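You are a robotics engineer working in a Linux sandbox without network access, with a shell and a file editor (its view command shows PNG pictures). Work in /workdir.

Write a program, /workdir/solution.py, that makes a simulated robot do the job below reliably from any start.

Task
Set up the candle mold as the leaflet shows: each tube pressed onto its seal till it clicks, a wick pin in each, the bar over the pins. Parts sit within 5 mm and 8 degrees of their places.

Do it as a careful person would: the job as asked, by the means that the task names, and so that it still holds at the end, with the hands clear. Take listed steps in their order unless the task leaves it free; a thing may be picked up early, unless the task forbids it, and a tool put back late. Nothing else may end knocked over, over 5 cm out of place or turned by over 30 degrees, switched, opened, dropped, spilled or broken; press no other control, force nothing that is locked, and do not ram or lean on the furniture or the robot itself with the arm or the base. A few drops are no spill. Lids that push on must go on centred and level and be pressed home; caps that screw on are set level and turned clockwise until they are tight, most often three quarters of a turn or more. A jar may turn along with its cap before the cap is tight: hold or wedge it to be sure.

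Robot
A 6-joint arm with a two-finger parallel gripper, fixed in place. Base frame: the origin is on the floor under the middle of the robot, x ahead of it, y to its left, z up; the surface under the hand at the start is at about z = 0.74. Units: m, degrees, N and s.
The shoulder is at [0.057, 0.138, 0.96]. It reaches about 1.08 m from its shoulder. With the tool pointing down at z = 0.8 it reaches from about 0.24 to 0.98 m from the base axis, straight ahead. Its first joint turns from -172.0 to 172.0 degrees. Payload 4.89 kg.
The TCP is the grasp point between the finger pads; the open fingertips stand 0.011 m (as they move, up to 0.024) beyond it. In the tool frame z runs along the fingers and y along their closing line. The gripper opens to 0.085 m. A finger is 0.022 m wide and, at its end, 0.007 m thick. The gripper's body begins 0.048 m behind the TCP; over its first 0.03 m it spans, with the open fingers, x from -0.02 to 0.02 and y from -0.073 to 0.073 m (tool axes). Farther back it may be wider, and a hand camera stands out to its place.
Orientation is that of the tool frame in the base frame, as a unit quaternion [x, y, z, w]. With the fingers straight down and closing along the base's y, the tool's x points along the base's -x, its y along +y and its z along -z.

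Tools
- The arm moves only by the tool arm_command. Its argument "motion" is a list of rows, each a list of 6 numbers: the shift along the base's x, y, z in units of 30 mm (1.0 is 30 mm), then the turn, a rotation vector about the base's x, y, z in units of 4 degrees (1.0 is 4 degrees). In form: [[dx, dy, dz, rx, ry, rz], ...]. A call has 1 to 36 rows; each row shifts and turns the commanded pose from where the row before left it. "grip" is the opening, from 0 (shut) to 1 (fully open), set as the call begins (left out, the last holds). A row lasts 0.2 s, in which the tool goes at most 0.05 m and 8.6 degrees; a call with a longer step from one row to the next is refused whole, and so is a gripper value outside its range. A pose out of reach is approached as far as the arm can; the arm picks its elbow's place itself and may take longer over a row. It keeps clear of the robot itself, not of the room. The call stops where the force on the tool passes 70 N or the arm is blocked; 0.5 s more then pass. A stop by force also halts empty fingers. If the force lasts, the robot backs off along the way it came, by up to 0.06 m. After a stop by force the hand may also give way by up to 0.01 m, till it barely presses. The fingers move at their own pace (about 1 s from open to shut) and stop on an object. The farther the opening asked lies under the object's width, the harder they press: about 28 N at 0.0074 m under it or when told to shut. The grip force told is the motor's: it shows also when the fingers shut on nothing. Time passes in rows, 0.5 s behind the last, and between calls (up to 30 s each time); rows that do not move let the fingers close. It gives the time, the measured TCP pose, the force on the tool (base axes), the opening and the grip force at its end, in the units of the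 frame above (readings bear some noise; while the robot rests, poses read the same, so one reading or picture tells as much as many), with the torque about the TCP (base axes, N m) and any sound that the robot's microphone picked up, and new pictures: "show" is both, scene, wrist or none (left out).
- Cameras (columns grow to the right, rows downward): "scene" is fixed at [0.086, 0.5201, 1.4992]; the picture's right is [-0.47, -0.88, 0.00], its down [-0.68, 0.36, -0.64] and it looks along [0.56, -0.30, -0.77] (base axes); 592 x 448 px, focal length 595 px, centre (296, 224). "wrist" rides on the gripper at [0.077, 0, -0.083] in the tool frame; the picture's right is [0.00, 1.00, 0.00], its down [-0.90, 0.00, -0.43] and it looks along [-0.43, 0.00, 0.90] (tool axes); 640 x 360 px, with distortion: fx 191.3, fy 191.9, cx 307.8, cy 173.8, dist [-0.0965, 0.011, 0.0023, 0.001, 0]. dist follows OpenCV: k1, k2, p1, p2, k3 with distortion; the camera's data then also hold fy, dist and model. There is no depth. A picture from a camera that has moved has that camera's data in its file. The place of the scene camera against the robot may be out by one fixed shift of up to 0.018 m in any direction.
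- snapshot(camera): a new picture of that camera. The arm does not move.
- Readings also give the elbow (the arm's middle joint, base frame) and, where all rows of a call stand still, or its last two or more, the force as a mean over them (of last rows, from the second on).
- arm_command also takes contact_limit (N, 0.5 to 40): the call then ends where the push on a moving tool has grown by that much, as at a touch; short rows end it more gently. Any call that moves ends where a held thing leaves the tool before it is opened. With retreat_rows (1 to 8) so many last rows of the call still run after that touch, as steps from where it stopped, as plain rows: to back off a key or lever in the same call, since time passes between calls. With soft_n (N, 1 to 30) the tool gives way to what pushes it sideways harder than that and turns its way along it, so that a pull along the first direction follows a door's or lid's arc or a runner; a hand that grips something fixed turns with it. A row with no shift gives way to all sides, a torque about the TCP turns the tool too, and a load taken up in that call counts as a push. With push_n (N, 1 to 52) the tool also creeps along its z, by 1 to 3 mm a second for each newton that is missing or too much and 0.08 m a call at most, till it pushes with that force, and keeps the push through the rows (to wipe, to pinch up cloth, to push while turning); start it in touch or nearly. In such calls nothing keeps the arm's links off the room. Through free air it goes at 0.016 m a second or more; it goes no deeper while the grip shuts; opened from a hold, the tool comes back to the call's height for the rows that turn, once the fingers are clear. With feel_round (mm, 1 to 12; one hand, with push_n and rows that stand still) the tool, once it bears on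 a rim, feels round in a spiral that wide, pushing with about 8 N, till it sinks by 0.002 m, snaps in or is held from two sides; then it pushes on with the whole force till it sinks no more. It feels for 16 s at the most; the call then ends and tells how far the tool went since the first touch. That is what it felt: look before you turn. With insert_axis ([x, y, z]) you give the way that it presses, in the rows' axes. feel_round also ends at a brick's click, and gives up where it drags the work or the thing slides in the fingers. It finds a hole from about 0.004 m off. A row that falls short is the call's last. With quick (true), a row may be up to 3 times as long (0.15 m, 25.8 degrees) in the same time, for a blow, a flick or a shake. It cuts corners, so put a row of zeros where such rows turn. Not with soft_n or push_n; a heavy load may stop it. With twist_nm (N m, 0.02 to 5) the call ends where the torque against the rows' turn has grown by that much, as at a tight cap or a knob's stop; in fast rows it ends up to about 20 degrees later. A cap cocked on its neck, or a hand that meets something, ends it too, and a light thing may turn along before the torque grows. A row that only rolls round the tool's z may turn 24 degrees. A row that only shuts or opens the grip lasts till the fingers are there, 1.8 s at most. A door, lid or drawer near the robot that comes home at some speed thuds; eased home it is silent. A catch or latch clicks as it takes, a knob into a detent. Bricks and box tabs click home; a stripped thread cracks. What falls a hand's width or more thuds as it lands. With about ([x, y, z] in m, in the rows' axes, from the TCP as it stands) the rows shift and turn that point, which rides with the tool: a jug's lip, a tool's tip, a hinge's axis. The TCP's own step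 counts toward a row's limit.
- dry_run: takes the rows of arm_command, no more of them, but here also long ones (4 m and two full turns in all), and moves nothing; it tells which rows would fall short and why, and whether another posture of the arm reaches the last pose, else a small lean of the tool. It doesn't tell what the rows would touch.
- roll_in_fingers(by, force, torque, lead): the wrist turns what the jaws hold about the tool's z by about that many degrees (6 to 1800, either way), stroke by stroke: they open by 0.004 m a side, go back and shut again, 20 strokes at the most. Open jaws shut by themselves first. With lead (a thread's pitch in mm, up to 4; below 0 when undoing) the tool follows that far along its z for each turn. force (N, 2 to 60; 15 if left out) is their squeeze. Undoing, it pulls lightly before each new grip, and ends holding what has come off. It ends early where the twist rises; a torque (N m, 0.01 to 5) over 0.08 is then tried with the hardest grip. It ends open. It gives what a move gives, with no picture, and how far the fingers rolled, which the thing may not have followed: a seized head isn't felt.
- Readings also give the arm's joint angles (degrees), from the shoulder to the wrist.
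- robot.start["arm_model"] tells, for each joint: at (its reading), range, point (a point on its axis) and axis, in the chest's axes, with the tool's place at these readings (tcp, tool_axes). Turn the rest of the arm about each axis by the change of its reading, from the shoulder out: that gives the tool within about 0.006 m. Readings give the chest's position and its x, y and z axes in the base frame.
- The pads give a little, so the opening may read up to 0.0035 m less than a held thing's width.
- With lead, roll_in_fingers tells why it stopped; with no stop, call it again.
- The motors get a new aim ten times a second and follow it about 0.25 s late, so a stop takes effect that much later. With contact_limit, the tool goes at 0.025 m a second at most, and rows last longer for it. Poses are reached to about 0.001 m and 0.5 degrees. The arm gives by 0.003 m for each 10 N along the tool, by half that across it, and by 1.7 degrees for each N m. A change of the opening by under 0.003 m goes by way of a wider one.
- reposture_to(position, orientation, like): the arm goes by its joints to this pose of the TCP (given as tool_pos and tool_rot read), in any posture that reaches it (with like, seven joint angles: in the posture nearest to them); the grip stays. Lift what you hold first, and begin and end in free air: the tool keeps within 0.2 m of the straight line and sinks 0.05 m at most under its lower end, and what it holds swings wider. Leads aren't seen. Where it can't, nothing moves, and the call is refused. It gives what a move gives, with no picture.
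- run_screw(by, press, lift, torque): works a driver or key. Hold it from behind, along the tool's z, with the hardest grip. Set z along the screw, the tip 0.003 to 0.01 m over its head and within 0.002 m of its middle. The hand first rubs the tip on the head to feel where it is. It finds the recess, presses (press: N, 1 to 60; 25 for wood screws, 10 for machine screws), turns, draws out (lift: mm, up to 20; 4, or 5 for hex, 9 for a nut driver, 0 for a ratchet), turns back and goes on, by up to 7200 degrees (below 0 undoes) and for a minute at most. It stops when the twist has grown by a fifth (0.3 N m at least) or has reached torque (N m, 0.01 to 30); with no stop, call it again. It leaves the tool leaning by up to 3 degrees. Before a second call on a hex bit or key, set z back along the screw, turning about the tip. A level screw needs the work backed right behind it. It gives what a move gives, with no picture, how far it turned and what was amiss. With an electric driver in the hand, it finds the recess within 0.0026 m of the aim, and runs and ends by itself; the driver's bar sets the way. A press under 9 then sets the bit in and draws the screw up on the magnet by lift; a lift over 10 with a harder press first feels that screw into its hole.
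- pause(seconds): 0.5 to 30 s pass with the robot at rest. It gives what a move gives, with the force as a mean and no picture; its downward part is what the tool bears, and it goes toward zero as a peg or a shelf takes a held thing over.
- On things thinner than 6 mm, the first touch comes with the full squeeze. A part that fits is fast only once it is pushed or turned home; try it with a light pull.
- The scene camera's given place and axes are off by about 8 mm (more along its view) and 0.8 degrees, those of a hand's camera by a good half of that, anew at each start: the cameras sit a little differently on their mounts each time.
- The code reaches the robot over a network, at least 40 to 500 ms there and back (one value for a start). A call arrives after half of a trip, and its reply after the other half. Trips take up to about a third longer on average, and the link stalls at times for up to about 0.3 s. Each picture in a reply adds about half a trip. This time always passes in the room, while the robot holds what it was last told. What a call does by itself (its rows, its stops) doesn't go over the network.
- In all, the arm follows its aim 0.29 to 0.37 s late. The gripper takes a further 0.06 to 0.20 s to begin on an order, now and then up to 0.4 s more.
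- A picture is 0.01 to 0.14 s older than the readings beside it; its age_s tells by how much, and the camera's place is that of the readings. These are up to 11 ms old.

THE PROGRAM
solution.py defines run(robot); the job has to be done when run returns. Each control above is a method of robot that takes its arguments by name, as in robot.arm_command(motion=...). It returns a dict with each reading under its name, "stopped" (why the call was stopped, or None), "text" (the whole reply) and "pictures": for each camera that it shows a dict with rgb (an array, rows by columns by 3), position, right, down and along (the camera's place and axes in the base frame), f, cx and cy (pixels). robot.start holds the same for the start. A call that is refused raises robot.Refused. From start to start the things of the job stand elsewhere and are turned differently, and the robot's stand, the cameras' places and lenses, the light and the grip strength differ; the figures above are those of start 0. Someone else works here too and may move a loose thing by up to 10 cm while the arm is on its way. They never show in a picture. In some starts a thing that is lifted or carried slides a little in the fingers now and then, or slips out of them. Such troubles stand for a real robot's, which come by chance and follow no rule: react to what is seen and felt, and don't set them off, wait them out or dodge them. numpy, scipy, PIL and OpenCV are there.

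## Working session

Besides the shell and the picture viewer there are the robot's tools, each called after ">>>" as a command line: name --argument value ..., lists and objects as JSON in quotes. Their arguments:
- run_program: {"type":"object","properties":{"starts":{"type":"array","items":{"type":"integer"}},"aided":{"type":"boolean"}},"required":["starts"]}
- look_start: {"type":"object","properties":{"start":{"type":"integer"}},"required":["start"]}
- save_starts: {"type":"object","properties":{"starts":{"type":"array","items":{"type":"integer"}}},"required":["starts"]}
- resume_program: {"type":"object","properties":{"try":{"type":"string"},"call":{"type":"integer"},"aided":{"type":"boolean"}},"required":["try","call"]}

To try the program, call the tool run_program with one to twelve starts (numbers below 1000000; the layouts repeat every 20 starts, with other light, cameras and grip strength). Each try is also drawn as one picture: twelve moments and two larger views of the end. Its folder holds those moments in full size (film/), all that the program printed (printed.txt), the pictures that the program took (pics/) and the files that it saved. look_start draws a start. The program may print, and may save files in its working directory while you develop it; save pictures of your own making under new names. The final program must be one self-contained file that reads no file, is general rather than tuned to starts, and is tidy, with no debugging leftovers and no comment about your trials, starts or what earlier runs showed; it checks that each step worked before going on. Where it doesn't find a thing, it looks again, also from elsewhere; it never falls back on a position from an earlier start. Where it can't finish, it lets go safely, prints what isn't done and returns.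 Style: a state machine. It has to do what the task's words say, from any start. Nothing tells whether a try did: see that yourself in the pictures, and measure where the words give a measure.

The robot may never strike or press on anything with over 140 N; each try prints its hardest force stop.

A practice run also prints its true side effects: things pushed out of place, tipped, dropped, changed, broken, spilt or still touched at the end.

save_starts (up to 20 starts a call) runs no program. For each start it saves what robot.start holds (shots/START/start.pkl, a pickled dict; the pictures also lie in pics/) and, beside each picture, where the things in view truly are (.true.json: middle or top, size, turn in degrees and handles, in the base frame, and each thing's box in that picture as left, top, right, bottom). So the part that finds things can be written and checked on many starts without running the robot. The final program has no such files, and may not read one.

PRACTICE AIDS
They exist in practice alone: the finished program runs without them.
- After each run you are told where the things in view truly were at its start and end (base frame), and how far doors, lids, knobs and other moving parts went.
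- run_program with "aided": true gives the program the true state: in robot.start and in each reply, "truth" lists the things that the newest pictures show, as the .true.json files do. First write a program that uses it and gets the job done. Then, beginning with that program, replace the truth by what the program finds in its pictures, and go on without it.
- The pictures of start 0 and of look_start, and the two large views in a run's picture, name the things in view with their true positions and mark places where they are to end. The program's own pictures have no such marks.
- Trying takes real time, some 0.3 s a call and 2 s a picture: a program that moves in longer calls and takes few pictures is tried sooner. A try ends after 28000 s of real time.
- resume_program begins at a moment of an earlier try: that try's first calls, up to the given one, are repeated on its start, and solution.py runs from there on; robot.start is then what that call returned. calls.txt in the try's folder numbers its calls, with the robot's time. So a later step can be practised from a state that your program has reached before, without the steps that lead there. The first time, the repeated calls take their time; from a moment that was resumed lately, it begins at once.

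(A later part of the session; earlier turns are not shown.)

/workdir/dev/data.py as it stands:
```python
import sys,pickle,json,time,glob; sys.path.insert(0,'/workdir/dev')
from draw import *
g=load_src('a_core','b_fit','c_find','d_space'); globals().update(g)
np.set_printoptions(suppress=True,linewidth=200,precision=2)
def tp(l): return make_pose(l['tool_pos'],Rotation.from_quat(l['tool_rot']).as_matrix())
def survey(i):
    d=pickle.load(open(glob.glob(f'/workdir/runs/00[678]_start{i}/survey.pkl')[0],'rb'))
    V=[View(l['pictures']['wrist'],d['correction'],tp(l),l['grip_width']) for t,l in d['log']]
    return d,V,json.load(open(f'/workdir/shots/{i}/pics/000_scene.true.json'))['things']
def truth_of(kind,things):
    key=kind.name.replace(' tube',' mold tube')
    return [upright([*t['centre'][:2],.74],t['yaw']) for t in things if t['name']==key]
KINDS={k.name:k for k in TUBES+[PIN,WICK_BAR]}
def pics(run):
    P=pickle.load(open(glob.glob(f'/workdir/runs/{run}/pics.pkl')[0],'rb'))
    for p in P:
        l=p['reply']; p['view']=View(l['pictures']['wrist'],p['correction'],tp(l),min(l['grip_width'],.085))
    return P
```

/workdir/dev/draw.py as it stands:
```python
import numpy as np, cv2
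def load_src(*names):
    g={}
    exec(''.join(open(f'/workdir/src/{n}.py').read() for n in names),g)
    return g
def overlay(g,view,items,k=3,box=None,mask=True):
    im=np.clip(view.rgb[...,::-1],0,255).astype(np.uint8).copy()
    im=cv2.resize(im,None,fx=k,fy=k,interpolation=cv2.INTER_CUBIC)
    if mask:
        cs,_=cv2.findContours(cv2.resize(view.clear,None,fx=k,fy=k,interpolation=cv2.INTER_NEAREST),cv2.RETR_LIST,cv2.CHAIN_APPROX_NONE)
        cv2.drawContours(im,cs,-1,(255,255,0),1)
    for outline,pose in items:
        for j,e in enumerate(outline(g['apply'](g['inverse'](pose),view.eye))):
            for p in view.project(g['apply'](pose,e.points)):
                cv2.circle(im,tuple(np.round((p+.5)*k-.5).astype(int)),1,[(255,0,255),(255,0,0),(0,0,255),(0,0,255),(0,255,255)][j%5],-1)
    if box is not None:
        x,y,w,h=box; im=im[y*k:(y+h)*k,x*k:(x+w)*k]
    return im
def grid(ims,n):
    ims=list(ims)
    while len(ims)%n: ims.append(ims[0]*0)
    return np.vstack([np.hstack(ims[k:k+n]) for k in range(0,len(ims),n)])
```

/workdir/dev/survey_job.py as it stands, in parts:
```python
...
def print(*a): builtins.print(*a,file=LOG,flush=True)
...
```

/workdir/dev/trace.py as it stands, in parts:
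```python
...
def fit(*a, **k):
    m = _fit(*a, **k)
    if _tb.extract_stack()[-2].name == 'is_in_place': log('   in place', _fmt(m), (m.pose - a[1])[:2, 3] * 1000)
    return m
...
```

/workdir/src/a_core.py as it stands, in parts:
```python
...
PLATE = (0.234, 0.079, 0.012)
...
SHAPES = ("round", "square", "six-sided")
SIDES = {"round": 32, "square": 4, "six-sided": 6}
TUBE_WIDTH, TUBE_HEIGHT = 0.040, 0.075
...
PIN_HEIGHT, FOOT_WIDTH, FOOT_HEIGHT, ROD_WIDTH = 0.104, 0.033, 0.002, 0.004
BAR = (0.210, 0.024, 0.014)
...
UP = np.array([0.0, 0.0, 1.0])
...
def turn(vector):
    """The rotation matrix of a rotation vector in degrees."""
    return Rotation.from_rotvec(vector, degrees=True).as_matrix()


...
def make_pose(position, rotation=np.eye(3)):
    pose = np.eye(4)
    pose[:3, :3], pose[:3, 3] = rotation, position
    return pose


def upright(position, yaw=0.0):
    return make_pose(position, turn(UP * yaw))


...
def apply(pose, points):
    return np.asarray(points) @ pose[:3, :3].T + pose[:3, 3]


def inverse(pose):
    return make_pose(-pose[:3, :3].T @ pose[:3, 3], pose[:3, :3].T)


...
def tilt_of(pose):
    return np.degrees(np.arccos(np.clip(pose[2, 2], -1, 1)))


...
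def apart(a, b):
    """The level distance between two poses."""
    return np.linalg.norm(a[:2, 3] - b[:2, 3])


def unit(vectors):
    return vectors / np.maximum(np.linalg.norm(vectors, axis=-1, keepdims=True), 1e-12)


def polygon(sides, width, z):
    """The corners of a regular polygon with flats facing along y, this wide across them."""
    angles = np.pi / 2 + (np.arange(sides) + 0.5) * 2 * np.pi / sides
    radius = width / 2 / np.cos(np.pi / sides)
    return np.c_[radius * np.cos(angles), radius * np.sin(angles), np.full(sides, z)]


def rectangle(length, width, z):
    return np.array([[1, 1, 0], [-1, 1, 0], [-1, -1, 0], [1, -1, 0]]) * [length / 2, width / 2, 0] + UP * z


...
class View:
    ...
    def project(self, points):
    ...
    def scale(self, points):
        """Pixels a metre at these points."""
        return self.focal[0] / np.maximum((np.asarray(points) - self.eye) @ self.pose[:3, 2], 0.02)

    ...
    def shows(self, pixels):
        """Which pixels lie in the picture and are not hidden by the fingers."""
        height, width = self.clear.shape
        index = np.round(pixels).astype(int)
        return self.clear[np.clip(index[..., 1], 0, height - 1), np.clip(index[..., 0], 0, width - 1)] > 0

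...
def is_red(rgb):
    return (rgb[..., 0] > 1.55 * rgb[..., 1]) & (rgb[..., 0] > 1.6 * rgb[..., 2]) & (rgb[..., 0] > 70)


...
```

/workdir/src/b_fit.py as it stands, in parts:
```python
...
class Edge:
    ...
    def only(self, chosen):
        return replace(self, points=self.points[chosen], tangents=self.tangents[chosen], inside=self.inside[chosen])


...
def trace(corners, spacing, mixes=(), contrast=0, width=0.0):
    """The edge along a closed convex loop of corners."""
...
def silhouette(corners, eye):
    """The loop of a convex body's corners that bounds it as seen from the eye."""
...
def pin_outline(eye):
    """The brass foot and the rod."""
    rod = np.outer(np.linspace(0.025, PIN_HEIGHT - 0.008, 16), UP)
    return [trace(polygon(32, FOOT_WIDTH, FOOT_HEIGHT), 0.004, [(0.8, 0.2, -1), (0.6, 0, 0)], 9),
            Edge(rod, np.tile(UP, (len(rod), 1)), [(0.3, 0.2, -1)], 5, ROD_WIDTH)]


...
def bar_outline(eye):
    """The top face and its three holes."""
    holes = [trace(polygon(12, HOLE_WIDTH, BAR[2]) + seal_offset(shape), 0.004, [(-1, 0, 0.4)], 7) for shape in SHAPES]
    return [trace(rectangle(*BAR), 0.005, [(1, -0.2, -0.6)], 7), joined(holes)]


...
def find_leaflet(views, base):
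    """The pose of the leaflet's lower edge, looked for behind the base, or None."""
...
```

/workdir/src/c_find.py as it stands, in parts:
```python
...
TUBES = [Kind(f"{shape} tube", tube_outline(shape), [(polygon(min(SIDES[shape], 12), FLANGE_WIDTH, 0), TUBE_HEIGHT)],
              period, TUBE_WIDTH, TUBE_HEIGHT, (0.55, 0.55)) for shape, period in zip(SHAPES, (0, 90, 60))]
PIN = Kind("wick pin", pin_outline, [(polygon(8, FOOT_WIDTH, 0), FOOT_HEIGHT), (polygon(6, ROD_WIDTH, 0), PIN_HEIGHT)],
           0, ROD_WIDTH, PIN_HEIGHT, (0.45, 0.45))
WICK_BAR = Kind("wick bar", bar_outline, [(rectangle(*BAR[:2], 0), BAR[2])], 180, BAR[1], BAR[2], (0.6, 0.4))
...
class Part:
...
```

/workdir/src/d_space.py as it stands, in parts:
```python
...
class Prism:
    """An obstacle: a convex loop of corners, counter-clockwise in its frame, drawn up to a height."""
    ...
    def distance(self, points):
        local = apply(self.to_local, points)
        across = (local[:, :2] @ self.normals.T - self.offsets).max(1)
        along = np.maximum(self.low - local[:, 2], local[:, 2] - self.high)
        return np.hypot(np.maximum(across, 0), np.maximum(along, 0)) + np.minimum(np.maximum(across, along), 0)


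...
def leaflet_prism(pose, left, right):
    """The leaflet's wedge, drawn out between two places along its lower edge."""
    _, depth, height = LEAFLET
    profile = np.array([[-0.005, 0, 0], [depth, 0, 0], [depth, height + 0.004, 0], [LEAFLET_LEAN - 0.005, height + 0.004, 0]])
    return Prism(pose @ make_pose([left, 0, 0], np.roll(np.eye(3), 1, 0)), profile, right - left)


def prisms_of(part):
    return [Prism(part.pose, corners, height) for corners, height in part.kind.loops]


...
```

>>> run_program --starts '[0,3,1,4,2,6]' --aided true

```text
start 0: the program ran to its end; ended at 287 s after 116 calls; force stops 0; side effects: none; picture: runs/014_start0/film.png
truly, at the start (base frame, m): wick pin middle [0.684, 0.401, 0.792], turned -78.0 degrees; wick pin middle [0.802, 0.098, 0.792], turned 58.0 degrees; wick pin middle [0.641, 0.45, 0.792], turned -137.0 degrees; wick bar middle [0.559, 0.265, 0.747], turned -44.0 degrees; round mold tube middle [0.45, 0.465, 0.777], turned -126.0 degrees; square mold tube middle [0.601, 0.114, 0.777], turned 68.0 degrees; six-sided mold tube middle [0.412, 0.346, 0.777], turned -121.0 degrees
truly, at the end (base frame, m): wick pin middle [0.684, 0.401, 0.792], turned -78.0 degrees; wick pin middle [0.802, 0.098, 0.792], turned 58.0 degrees; wick pin middle [0.641, 0.45, 0.792], turned -137.0 degrees; wick bar middle [0.548, 0.255, 0.747], turned -40.0 degrees; round mold tube middle [0.439, 0.364, 0.762], turned 154.0 degrees; square mold tube middle [0.625, 0.218, 0.773], turned -155.0 degrees; six-sided mold tube middle [0.72, 0.215, 0.767], turned 40.0 degrees; candle mold leaflet middle [0.747, 0.543, 0.873], turned -44.0 degrees

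start 3: the program ran to its end; ended at 313 s after 120 calls; force stops 0; side effects: none; picture: runs/014_start3/film.png
truly, at the start (base frame, m): wick pin middle [0.52, 0.731, 0.792], turned 59.0 degrees; wick pin middle [0.392, 0.56, 0.792], turned 104.0 degrees; wick pin middle [0.454, 0.652, 0.792], turned -158.0 degrees; wick bar middle [0.322, 0.46, 0.747], turned -88.0 degrees; round mold tube middle [0.033, 0.741, 0.777], turned -16.0 degrees; square mold tube middle [0.295, 0.779, 0.777], turned -4.0 degrees; six-sided mold tube middle [0.064, 0.644, 0.777], turned -172.0 degrees; corrugated card middle [-0.228, 0.59, 0.756], turned 0.0 degrees; daisy blotter middle [-0.228, 0.68, 0.755], turned 0.0 degrees; sheet rest middle [-0.228, 0.68, 0.747], turned 0.0 degrees; corrugated card middle [-0.228, 0.77, 0.756], turned 0.0 degrees
truly, at the end (base frame, m): wick pin middle [0.52, 0.731, 0.792], turned 59.0 degrees; wick pin middle [0.4, 0.562, 0.792], turned 104.0 degrees; wick pin middle [0.454, 0.652, 0.792], turned -158.0 degrees; wick bar middle [0.322, 0.456, 0.747], turned -88.0 degrees; round mold tube middle [0.369, 0.57, 0.762], turned 6.0 degrees; square mold tube middle [0.251, 0.573, 0.761], turned -82.0 degrees; six-sided mold tube middle [0.154, 0.588, 0.761], turned -76.0 degrees

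start 1: the program ran to its end; ended at 538 s after 229 calls; force stops 0; side effects: none; picture: runs/014_start1/film.png
truly, at the start (base frame, m): wick pin middle [0.73, 0.095, 0.792], turned 59.0 degrees; wick pin middle [0.562, 0.175, 0.792], turned 159.0 degrees; wick pin middle [0.676, 0.184, 0.792], turned -120.0 degrees; wick bar middle [0.49, 0.238, 0.747], turned -140.0 degrees; round mold tube middle [0.52, 0.57, 0.777], turned 60.0 degrees; square mold tube middle [0.662, 0.436, 0.777], turned -110.0 degrees; six-sided mold tube middle [0.425, 0.298, 0.777], turned -166.0 degrees; candle mold leaflet middle [0.748, 0.557, 0.873], turned -46.0 degrees
truly, at the end (base frame, m): wick pin middle [0.46, 0.614, 0.749], turned -172.0 degrees; wick pin middle [0.59, 0.372, 0.812], turned -107.0 degrees; wick pin middle [0.597, 0.567, 0.749], turned 43.0 degrees; wick bar middle [0.628, 0.442, 0.747], turned -33.0 degrees; round mold tube middle [0.537, 0.424, 0.79], turned 45.0 degrees; square mold tube middle [0.59, 0.371, 0.791], turned -135.0 degrees; six-sided mold tube middle [0.643, 0.318, 0.79], turned -166.0 degrees

start 4: the program ran to its end; ended at 603 s after 268 calls; force stops 0; side effects: none; picture: runs/014_start4/film.png
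truly, at the start (base frame, m): wick pin middle [0.57, 0.219, 0.792], turned -171.0 degrees; wick pin middle [0.958, 0.107, 0.792], turned 3.0 degrees; wick pin middle [0.953, 0.235, 0.792], turned 117.0 degrees; wick bar middle [0.811, 0.443, 0.747], turned -30.0 degrees; round mold tube middle [0.603, 0.598, 0.777], turned -52.0 degrees; square mold tube middle [0.691, 0.579, 0.777], turned -128.0 degrees; six-sided mold tube middle [0.599, 0.351, 0.777], turned -91.0 degrees
truly, at the end (base frame, m): wick pin middle [0.724, 0.4, 0.879], turned -145.0 degrees; wick pin middle [0.827, 0.444, 0.756], turned 124.0 degrees; wick pin middle [0.908, 0.368, 0.749], turned -82.0 degrees; wick bar middle [0.811, 0.443, 0.747], turned -30.0 degrees; round mold tube middle [0.714, 0.389, 0.79], turned -67.0 degrees; square mold tube middle [0.767, 0.336, 0.79], turned -135.0 degrees; six-sided mold tube middle [0.82, 0.283, 0.79], turned -105.0 degrees; candle mold leaflet middle [0.954, 0.523, 0.873], turned -45.0 degrees
Stopped: too many tries have failed.
Not done: the bar over the pins

start 2: the program ran to its end; ended at 519 s after 239 calls; force stops 0; side effects: none; picture: runs/014_start2/film.png
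truly, at the start (base frame, m): wick pin middle [0.581, 0.587, 0.792], turned 169.0 degrees; wick pin middle [0.765, 0.389, 0.792], turned -22.0 degrees; wick pin middle [0.73, 0.436, 0.792], turned -33.0 degrees; wick bar middle [0.725, 0.227, 0.747], turned 162.0 degrees; round mold tube middle [0.475, 0.276, 0.777], turned 157.0 degrees; square mold tube middle [0.555, 0.193, 0.777], turned -137.0 degrees; six-sided mold tube middle [0.371, 0.489, 0.777], turned 32.0 degrees
truly, at the end (base frame, m): wick pin middle [0.574, 0.46, 0.812], turned 155.0 degrees; wick pin middle [0.626, 0.407, 0.812], turned -24.0 degrees; wick pin middle [0.679, 0.354, 0.812], turned -33.0 degrees; wick bar middle [0.631, 0.401, 0.871], turned 134.0 degrees; round mold tube middle [0.573, 0.46, 0.79], turned 172.0 degrees; square mold tube middle [0.626, 0.407, 0.79], turned -135.0 degrees; six-sided mold tube middle [0.679, 0.354, 0.79], turned 15.0 degrees

start 6: the program ran to its end; ended at 282 s after 114 calls; force stops 0; side effects: none; picture: runs/014_start6/film.png
truly, at the start (base frame, m): wick pin middle [0.84, 0.125, 0.792], turned -114.0 degrees; wick pin middle [0.791, 0.297, 0.792], turned 13.0 degrees; wick pin middle [0.635, 0.478, 0.792], turned -71.0 degrees; wick bar middle [0.512, 0.185, 0.747], turned 153.0 degrees; round mold tube middle [0.404, 0.305, 0.777], turned 100.0 degrees; square mold tube middle [0.73, 0.386, 0.777], turned 67.0 degrees; six-sided mold tube middle [0.476, 0.486, 0.777], turned 168.0 degrees; corrugated card middle [0.221, 0.614, 0.756], turned -45.0 degrees; daisy blotter middle [0.284, 0.677, 0.755], turned -45.0 degrees; sheet rest middle [0.284, 0.677, 0.747], turned -45.0 degrees; corrugated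 card middle [0.348, 0.741, 0.756], turned -45.0 degrees
truly, at the end (base frame, m): wick pin middle [0.84, 0.125, 0.792], turned -114.0 degrees; wick pin middle [0.802, 0.278, 0.792], turned -19.0 degrees; wick pin middle [0.635, 0.478, 0.792], turned -71.0 degrees; wick bar middle [0.51, 0.181, 0.747], turned 154.0 degrees; round mold tube middle [0.524, 0.213, 0.762], turned -117.0 degrees; square mold tube middle [0.768, 0.362, 0.761], turned -67.0 degrees; six-sided mold tube middle [0.791, 0.311, 0.761], turned 108.0 degrees
```

```bash
cd /workdir && python - <<'E'
import cv2,glob,numpy as np
ims=[cv2.imread(sorted(glob.glob(f'runs/014_start{i}/film/*.png'))[-1])[:, 55:585] for i in (0,3,6,1,4,2)]
cv2.imwrite('v/a.png',np.vstack([np.hstack(ims[:3]),np.hstack(ims[3:])]))
E
grep -h -A12 "DROP" runs/014_start4/log.txt | grep -c . ; grep -E "^==" runs/014_start4/log.txt | tail -22 | cut -c1-70
```

```text
41
== grip t=475.2 cpu=55 the bar over the pins
== recover t=486.4 cpu=55 the bar over the pins
== choose t=489.5 cpu=55 the bar over the pins
== search t=489.5 cpu=55 the bar over the pins
== choose t=503.9 cpu=59 the bar over the pins
== approach t=503.9 cpu=59 the bar over the pins
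== grip t=513.8 cpu=60 the bar over the pins
== recover t=525.1 cpu=61 the bar over the pins
== choose t=528.1 cpu=61 the bar over the pins
== search t=528.1 cpu=61 the bar over the pins
== choose t=542.5 cpu=64 the bar over the pins
== approach t=542.5 cpu=64 the bar over the pins
== grip t=552.2 cpu=66 the bar over the pins
== recover t=562.2 cpu=66 the bar over the pins
== choose t=565.3 cpu=66 the bar over the pins
== search t=565.3 cpu=66 the bar over the pins
== choose t=579.8 cpu=69 the bar over the pins
== approach t=579.8 cpu=69 the bar over the pins
== grip t=589.5 cpu=71 the bar over the pins
== recover t=599.9 cpu=71 the bar over the pins
== choose t=603.0 cpu=71 the bar over the pins
== give_up t=603.0 cpu=71 the bar over the pins
```

View /workdir/v/a.png

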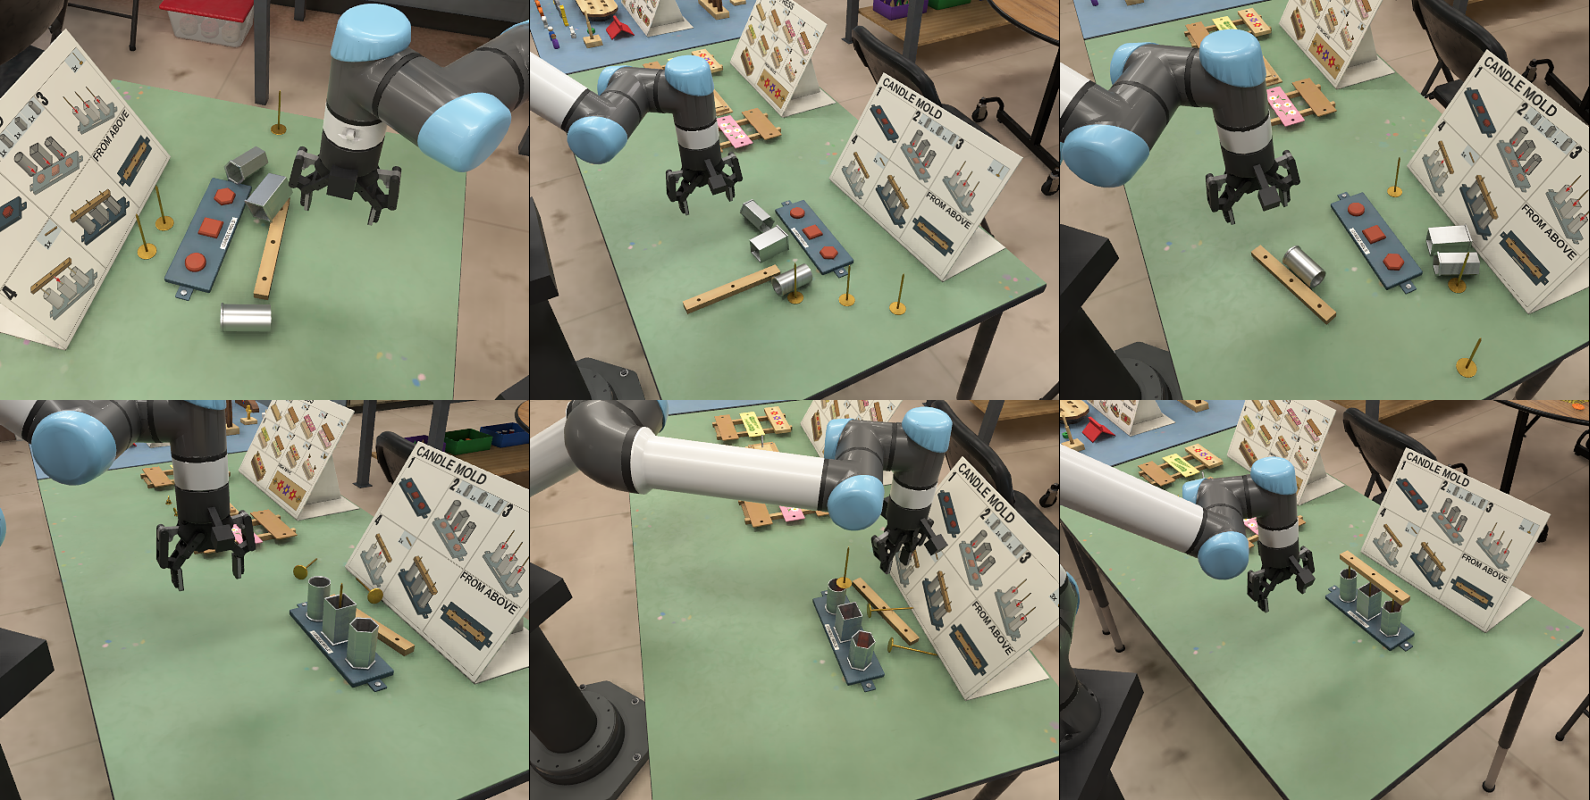

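```bash
cd /workdir && sed -i "s/g=load_src('a_core','b_fit','c_find','d_space')/g=load_src('a_core','b_fit','c_find','c_fallen','d_space')/" dev/data.py && cat > dev/t_look.py <<'E'
from data import *
ims=[]
for r in (0,6):
    P=[p for p in pics(f'014_start{r}') if 'search' in p['where']]
    P=P[-18:]
    for k in (1,3,5,7):
        ims.append(overlay(g,P[k]['view'],[],2,(130,20,380,280),False))
    print([t for t in P[4]['reply']['truth'] if 'tube' in t['name']])
cv2.imwrite('/workdir/v/a.png',grid([ims[i] for i in (0,1,2,4,5,7)],2))
E
cd dev && python t_look.py
```

```text
[{'name': 'round mold tube', 'centre': [0.439, 0.364, 0.762], 'size': [0.044, 0.044, 0.075], 'yaw': 154.0, 'tilt': 92, 'foot_top_z': [0.729, 0.794]}, {'name': 'square mold tube', 'centre': [0.625, 0.218, 0.773], 'size': [0.044, 0.044, 0.075], 'yaw': -155.0, 'tilt': 83, 'foot_top_z': [0.74, 0.805]}, {'name': 'six-sided mold tube', 'centre': [0.72, 0.215, 0.767], 'size': [0.051, 0.044, 0.075], 'yaw': 40.0, 'tilt': 101, 'foot_top_z': [0.727, 0.807]}]
[{'name': 'round mold tube', 'centre': [0.524, 0.213, 0.762], 'size': [0.044, 0.044, 0.075], 'yaw': -117.0, 'tilt': 92, 'foot_top_z': [0.73, 0.793]}, {'name': 'square mold tube', 'centre': [0.768, 0.362, 0.761], 'size': [0.044, 0.044, 0.075], 'yaw': -67.0, 'tilt': 92, 'foot_top_z': [0.738, 0.784]}, {'name': 'six-sided mold tube', 'centre': [0.791, 0.311, 0.761], 'size': [0.051, 0.044, 0.075], 'yaw': 108.0, 'tilt': 92, 'foot_top_z': [0.727, 0.796]}]
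```

View /workdir/v/a.png

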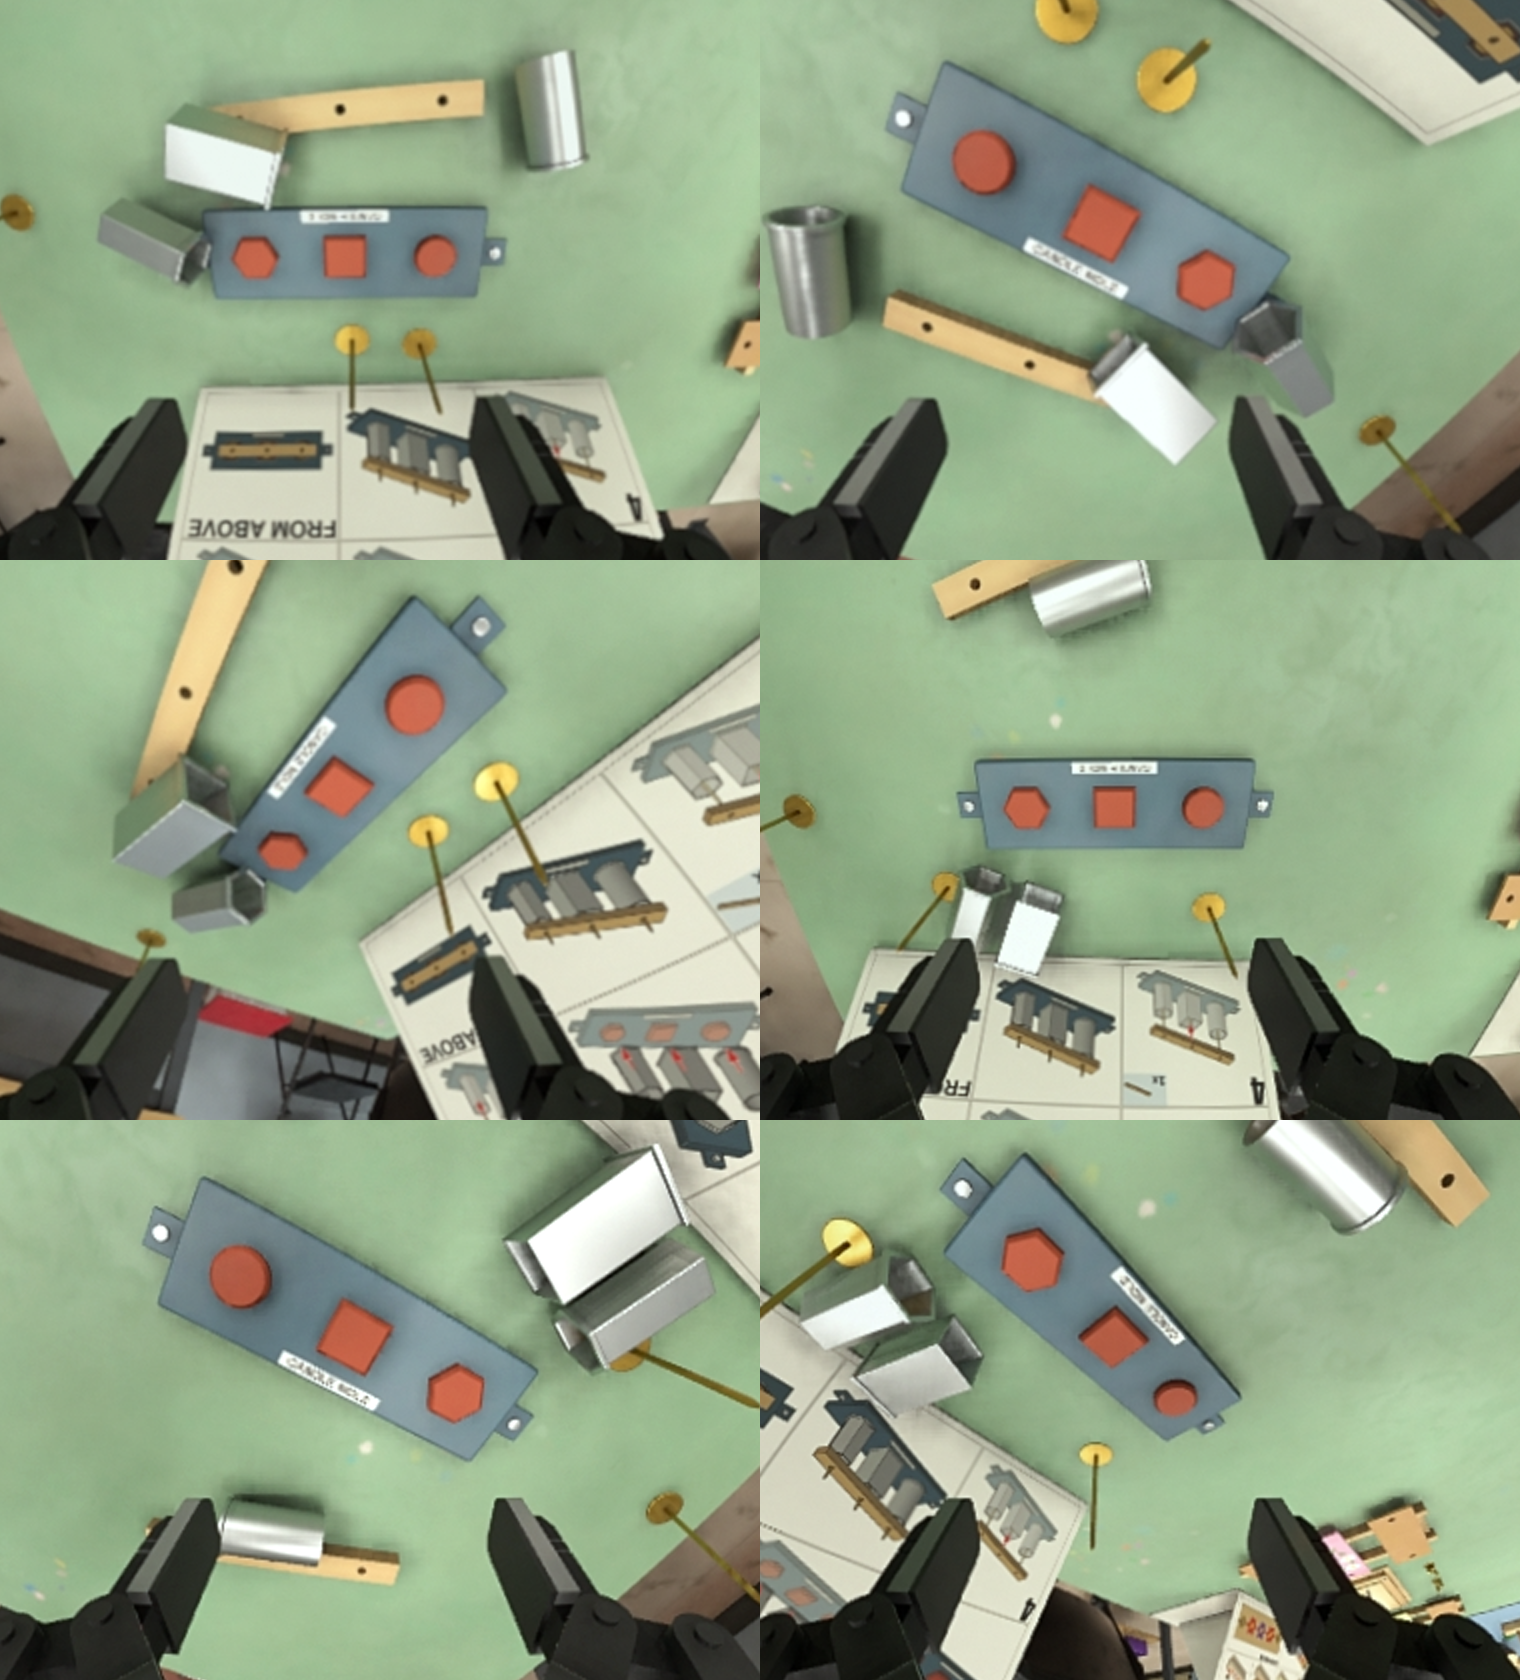

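```bash
cd /workdir && cat > src/c_fallen.py <<'E'


# ---------------------------------------------------------------- parts that have fallen

def likeness(kind, rgb):
    """How much each pixel has the colour of bare metal, brass or wood, from 0 to 1."""
    red, green, blue = np.moveaxis(rgb + 5, -1, 0)
    warmth, greenness = (red - blue) / (red + blue), 2 * green / (red + blue) - 1
    if kind in TUBES:
        return np.clip((0.15 - np.abs(greenness)) / 0.06, 0, 1) * (np.abs(warmth + 0.005) < 0.07)
    warm = np.clip((warmth - 0.1) / 0.1, 0, 1) * ~is_red(rgb)
    return warm * (warmth < 0.45) * (red > green) if kind is WICK_BAR else warm


def fallen_outline(kind):
    """The outline of a part in any pose: its silhouette, and what tells its ends or faces apart."""
    def tube(eye):
        sides = min(SIDES[SHAPES[TUBES.index(kind)]], 24)
        body = np.vstack([polygon(sides, TUBE_WIDTH, z) for z in (0, TUBE_HEIGHT)])
        crease = trace(polygon(sides, TUBE_WIDTH + 0.001, 0.0035), 0.003, [(-0.3, -0.4, -0.3)], 4, 0.001)
        near = (np.cross(crease.tangents, UP) * unit(eye - crease.points)).sum(1) > 0.4
        return [trace(silhouette(body, eye), 0.005, [(0.9, -1.8, 0.9)], 4), crease.only(near)]

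    def pin(eye):
        foot = np.vstack([polygon(24, FOOT_WIDTH, z) for z in (0, FOOT_HEIGHT)])
        return [trace(silhouette(foot, eye), 0.004, [(0.8, 0.2, -1)], 7), pin_outline(eye)[1]]

    def bar(eye):
        box = np.vstack([rectangle(*BAR[:2], z) for z in (0, BAR[2])])
        holes = bar_outline(eye)[1]
        return [trace(silhouette(box, eye), 0.006, [(1, -0.6, -0.4)], 5), holes.only(unit(eye - holes.points)[:, 2] > 0.3)]
    return pin if kind is PIN else bar if kind is WICK_BAR else tube


def fit_fallen(kind, pose, views):
    """Fits a part freely, from each of the poses that fill about the same space as this one."""
    middle, outline = make_pose(UP * kind.height / 2), fallen_outline(kind)
    if kind is WICK_BAR:
        turns = [turn([roll, 0, 0]) for roll in range(0, 360, 45)]
    else:
        turns = [turn([flip, 0, 0]) @ turn(UP * roll) for flip in ((0,) if kind is PIN else (0, 180))
                 for roll in np.arange(0, kind.period or 1, 30)]
    freedom = (0.006, 0.006, 0.006, 8, 8, 12 if kind.period else 0)
    guesses = [pose @ middle @ make_pose(np.zeros(3), rotation) @ inverse(middle) for rotation in turns]
    matches = [fit(outline, guess, views, freedom, (8, 5, 3, 2, 1.5), guess[:3, :3], (guess @ middle)[:3, 3])
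               for guess in guesses]
    return max(matches, key=lambda match: match.closeness[0] + 0.5 * match.closeness[1])


def colour_votes(kind, views, points):
    """For each point, the share of the pictures in which it has the kind's colour."""
    votes, counts = np.zeros((2, len(points)))
    for view in views:
        pixels = view.project(points)
        shown = view.shows(pixels) & (view.scale(points) > 350)
        column, row = np.round(pixels[shown]).astype(int).T
        votes[shown] += cv2.dilate(likeness(kind, view.rgb), np.ones((2, 2) if kind is PIN else (1, 1)))[row, column]
        counts += shown
    return votes / np.maximum(counts, 3)


def probe_points(kind):
    """Points within a part, and points in the air around it."""
    inner, outer = [], []
    for corners, height in kind.loops:
        ring = trace(corners, 0.02).points
        outward = unit(ring * [0.02 if kind is WICK_BAR else 1, 1, 0])
        for z in np.linspace(0.001, height - 0.001, int(height / 0.025) + 2):
            inner.append(ring - 0.002 * outward + UP * z)
            outer.append(ring + 0.012 * outward + UP * z)
    return np.vstack(inner), np.vstack(outer)


def likely_poses(kind, views, frame, extent, known, count=3):
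    """Poses in which a part fills space that has its colour in all pictures and that no known thing takes up."""
    cell, random = 0.004, np.random.default_rng(0)
    low, high = np.array([-extent[0], -extent[1], -0.006]), np.array([*extent, 0.2])
    grid = np.stack(np.meshgrid(*(np.arange(a, b, cell) for a, b in zip(low, high)), indexing="ij"), -1)
    points = apply(frame, grid.reshape(-1, 3))
    votes = colour_votes(kind, views, points) * (grid[..., 2].ravel() > -0.004)
    filled = votes.copy()
    for prism in known:
        likely = np.flatnonzero(filled > 0.2)
        filled[likely[prism.distance(points[likely]) < 0.002]] = 0
    votes, filled = votes.reshape(grid.shape[:3]), filled.reshape(grid.shape[:3])
    inner, outer = probe_points(kind)

    def mean_at(volume, probes, centres, rotations):
        spots = (probes - UP * kind.height / 2) @ rotations.as_matrix().transpose(0, 2, 1) + centres[:, None]
        return map_coordinates(volume, np.moveaxis((spots - low) / cell, -1, 0), order=1).mean(1)

    standing_out = np.where(filled > 0.5, filled - uniform_filter(votes, 21), 0)
    poses = []
    while len(poses) < count and standing_out.max() > 0.25:
        seed = grid[np.unravel_index(uniform_filter(standing_out, 3).argmax(), votes.shape)]
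        rotations = Rotation.from_quat(random.normal(size=(6000, 4)))
        centres = seed - rotations.apply((inner - UP * kind.height / 2)[random.integers(len(inner), size=6000)])
        for spread in (1.0, 0.7, 0.5, 0.3, 0.2, 0.1):
            score = mean_at(filled, inner, centres, rotations) - 0.7 * mean_at(votes, outer, centres, rotations)
            best = np.repeat(np.argsort(-score)[:int(60 * spread)], 30)
            pose = make_pose(centres[best[0]], rotations[best[0]].as_matrix()) @ make_pose(-UP * kind.height / 2)
            centres = centres[best] + random.normal(0, 0.006 * spread, (len(best), 3))
            rotations = Rotation.from_rotvec(random.normal(0, 0.15 * spread, (len(best), 3))) * rotations[best]
        poses.append(frame @ pose)
        for spot in (seed, *apply(pose, inner[::4])):
            near = np.round((spot - low) / cell).astype(int)
            standing_out[tuple(slice(max(i - 6, 0), max(i + 7, 0)) for i in near)] = 0
    return poses
E
sed -i 's/^from scipy.ndimage import .*/from scipy.ndimage import gaussian_filter1d, map_coordinates, maximum_filter, uniform_filter/' src/a_core.py
cat > dev/t_fallen.py <<'E'
from data import *
def known_of(base,V,things):
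    lf=find_leaflet(V,base); row=base@upright([0,.15,0])
    K=[leaflet_prism(lf,-.214,.214),Prism(base,rectangle(PLATE[0]+.04,PLATE[1],0),PLATE[2])]
    for t in things:
        k=KINDS.get(t['name'].replace(' mold',''))
        if k and t['tilt']<1.5 and t['centre'][2]<.84: K+=prisms_of(Part(k,upright(np.array(t['centre'])-UP*(k.height/2+.001),t['yaw'])))
    return K
def fallen_truth(P):
    T={}
    for p in P:
        for t in p['reply']['truth']: T[(t['name'],tuple(np.round(t['centre'],2)))]=t
    return list(T.values())
if __name__=='__main__':
  ims=[]
  for r in sys.argv[1:]:
    P=[p for p in pics(r) if 'search' in p['where']][-18:]; base=P[0]['base']; V=[p['view'] for p in P[:9]]
    things=fallen_truth(P); K=known_of(base,V,things)
    F=[t for t in things if t['name'].replace(' mold','') in KINDS and (t['tilt']>=1.5 or t['centre'][2]>=.84)]
    for name in {t['name'] for t in F}:
        kind=KINDS[name.replace(' mold','')]; t0=time.time()
        print(r,name,[(t['centre'],t['tilt']) for t in F if t['name']==name])
        for pose in likely_poses(kind,V,base,(.42,.3),K):
            m=fit_fallen(kind,pose,V); c=apply(m.pose,UP*kind.height/2)
            t=min(F,key=lambda t:np.linalg.norm(t['centre']-c)); e=(c-t['centre'])*1000
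            print('    ',t['name'][:6],'moved %.0f'%(1000*np.linalg.norm(c-apply(pose,UP*kind.height/2))),'err',e.round(1),'tilt %.0f/%d'%(tilt_of(m.pose),t['tilt']),'seen',m.seen,'found',m.found,'close',m.closeness,'%.1fs'%(time.time()-t0))
            if t['name']==name and np.linalg.norm(e)<30:
                v=max(V,key=lambda v:v.scale(c)*v.shows(v.project(c))*(abs(v.project(c)-v.centre)<[200,120]).all()); x,y=np.clip(v.project(c)-65,0,[510,230]).astype(int)
                ims.append(overlay(g,v,[(fallen_outline(kind),m.pose)],3,(x,y,130,130)))
  cv2.imwrite('/workdir/v/a.png',grid(ims,4))
E
cd dev && python t_fallen.py 014_start0 014_start3 014_start6 014_start1 014_start2
```

```text
014_start0 square mold tube [([0.625, 0.218, 0.773], 83)]
     six-si moved 12 err [  9.6  -3.  -11.5] tilt 89/101 seen [0.87 0.78] found [0.19 0.45] close [0.13 0.39] 5.6s
     round  moved 9 err [-4.5  2.2 -4.3] tilt 87/92 seen [0.78 0.79] found [0.38 0.5 ] close [0.28 0.33] 6.3s
     square moved 6 err [-17.   43.2  -8.3] tilt 72/83 seen [1. 1.] found [0.08 0.12] close [0.06 0.09] 7.1s
014_start0 six-sided mold tube [([0.72, 0.215, 0.767], 101)]
     six-si moved 4 err [ 0.3  1.2 -3. ] tilt 96/101 seen [0.89 0.94] found [0.33 0.81] close [0.25 0.64] 5.4s
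     round  moved 15 err [ 0.3  0.2 -3.6] tilt 91/92 seen [0.8  0.84] found [0.5  0.61] close [0.39 0.43] 5.9s
     square moved 18 err [-15.3  37.1   1.5] tilt 73/83 seen [1. 1.] found [0.12 0.05] close [0.08 0.04] 6.4s
014_start0 round mold tube [([0.439, 0.364, 0.762], 92)]
     six-si moved 4 err [ 0.3  0.8 -2.4] tilt 95/101 seen [0.88 0.93] found [0.26 0.68] close [0.2  0.54] 4.8s
     round  moved 7 err [-0.4  0.7 -0.5] tilt 92/92 seen [0.8  0.85] found [0.54 0.68] close [0.44 0.61] 5.0s
     square moved 9 err [-11.8  40.6  17.8] tilt 83/83 seen [1. 1.] found [0.14 0.05] close [0.09 0.04] 5.3s
014_start3 square mold tube [([0.251, 0.573, 0.761], 92)]
     six-si moved 8 err [-1.9  5.7 -0.7] tilt 93/92 seen [0.96 0.9 ] found [0.37 0.58] close [0.27 0.45] 5.0s
     round  moved 8 err [ 7.1 -1.3 -2. ] tilt 96/92 seen [0.88 0.82] found [0.27 0.67] close [0.21 0.57] 5.7s
     six-si moved 3 err [-294.6  302.6   54.2] tilt 88/92 seen [0.42 0.41] found [0.11 0.1 ] close [0.1  0.07] 6.2s
014_start3 six-sided mold tube [([0.154, 0.588, 0.761], 92)]
     six-si moved 2 err [-0.6 -1.2  0. ] tilt 94/92 seen [0.94 0.85] found [0.51 0.91] close [0.39 0.8 ] 4.5s
     round  moved 2 err [-0.  -1.4 -2.5] tilt 94/92 seen [0.89 0.79] found [0.55 0.88] close [0.38 0.67] 5.0s
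     six-si moved 28 err [-303.2  288.5   47.6] tilt 103/92 seen [0.45 0.58] found [0.12 0.05] close [0.11 0.03] 5.3s
014_start3 round mold tube [([0.369, 0.57, 0.762], 92)]
     six-si moved 9 err [-0.6 -0.8  1. ] tilt 94/92 seen [0.95 0.87] found [0.41 0.79] close [0.29 0.58] 4.4s
     round  moved 7 err [ 0.  -0.9 -1.1] tilt 92/92 seen [0.89 0.79] found [0.59 0.99] close [0.46 0.87] 4.6s
     six-si moved 11 err [-301.8  299.6   52.5] tilt 95/92 seen [0.44 0.41] found [0.08 0.24] close [0.07 0.16] 4.8s
014_start6 square mold tube [([0.768, 0.362, 0.761], 92)]
     round  moved 3 err [-5.2 -9.5  2.9] tilt 91/92 seen [0.85 0.86] found [0.45 0.34] close [0.34 0.22] 4.6s
     round  moved 16 err [ 83.7 102.1  27.5] tilt 12/92 seen [1. 1.] found [0.23 0.39] close [0.2  0.26] 5.2s
     square moved 8 err [-275.9  410.3   59.5] tilt 94/92 seen [0.39 0.35] found [0.08 0.23] close [0.07 0.18] 5.7s
014_start6 six-sided mold tube [([0.791, 0.311, 0.761], 92)]
     round  moved 6 err [-0.5 -1.3 -0.1] tilt 92/92 seen [0.89 0.85] found [0.28 0.7 ] close [0.2  0.47] 4.3s
     round  moved 4 err [ 86.9 103.3  10.2] tilt 170/92 seen [1. 1.] found [0.17 0.33] close [0.13 0.26] 4.8s
     square moved 3 err [-264.1  421.2   47.5] tilt 89/92 seen [0.38 0.32] found [0.1  0.09] close [0.1  0.07] 5.1s
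014_start6 round mold tube [([0.524, 0.213, 0.762], 92)]
     round  moved 8 err [ 1.4 -3.9  3.6] tilt 82/92 seen [0.89 0.89] found [0.24 0.62] close [0.18 0.47] 4.3s
     round  moved 6 err [92.5 95.4 19. ] tilt 14/92 seen [1. 1.] found [0.16 0.23] close [0.14 0.16] 4.5s
     square moved 11 err [-280.4  408.8   49.2] tilt 95/92 seen [0.39 0.39] found [0.1 0.2] close [0.09 0.14] 4.7s
014_start1 wick bar [([0.628, 0.442, 0.747], 180)]
     wick b moved 3 err [-0.5  0.  -1.5] tilt 11/180 seen [1. 1.] found [0.74 1.  ] close [0.6  0.84] 4.2s
     wick b moved 10 err [124.9  23.5  72.4] tilt 121/180 seen [0.72 0.82] found [0.15 0.27] close [0.11 0.19] 5.2s
     wick b moved 10 err [-163.1 -237.3  130.6] tilt 42/180 seen [0.48 0.35] found [0.2  0.13] close [0.2  0.08] 6.1s
014_start1 wick pin [([0.46, 0.614, 0.749], 98), ([0.597, 0.567, 0.749], 99)]
     wick p moved 4 err [-0.4  2.6 -2.3] tilt 98/98 seen [0.78 0.74] found [0.84 1.  ] close [0.57 0.96] 3.5s
     wick p moved 2 err [-2.5  0.4 -1.7] tilt 98/99 seen [0.87 0.76] found [0.74 0.92] close [0.49 0.79] 3.6s
     wick b moved 3 err [ 65.5  38.9 112.7] tilt 43/180 seen [0.61 0.57] found [0.03 0.27] close [0.03 0.24] 3.7s
014_start2 wick bar [([0.631, 0.401, 0.871], 0)]
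     wick b moved 14 err [195.3 100.3 -57.9] tilt 117/0 seen [0.69 0.78] found [0.11 0.29] close [0.08 0.2 ] 4.3s
     wick b moved 3 err [-128.6 -271.1  -39.9] tilt 157/0 seen [0.29 0.  ] found [0.29 0.  ] close [0.26 0.  ] 5.1s
     wick b moved 1 err [ 0.9  0.3 -1.2] tilt 0/0 seen [0.94 0.93] found [0.88 1.  ] close [0.78 0.91] 6.2s
```

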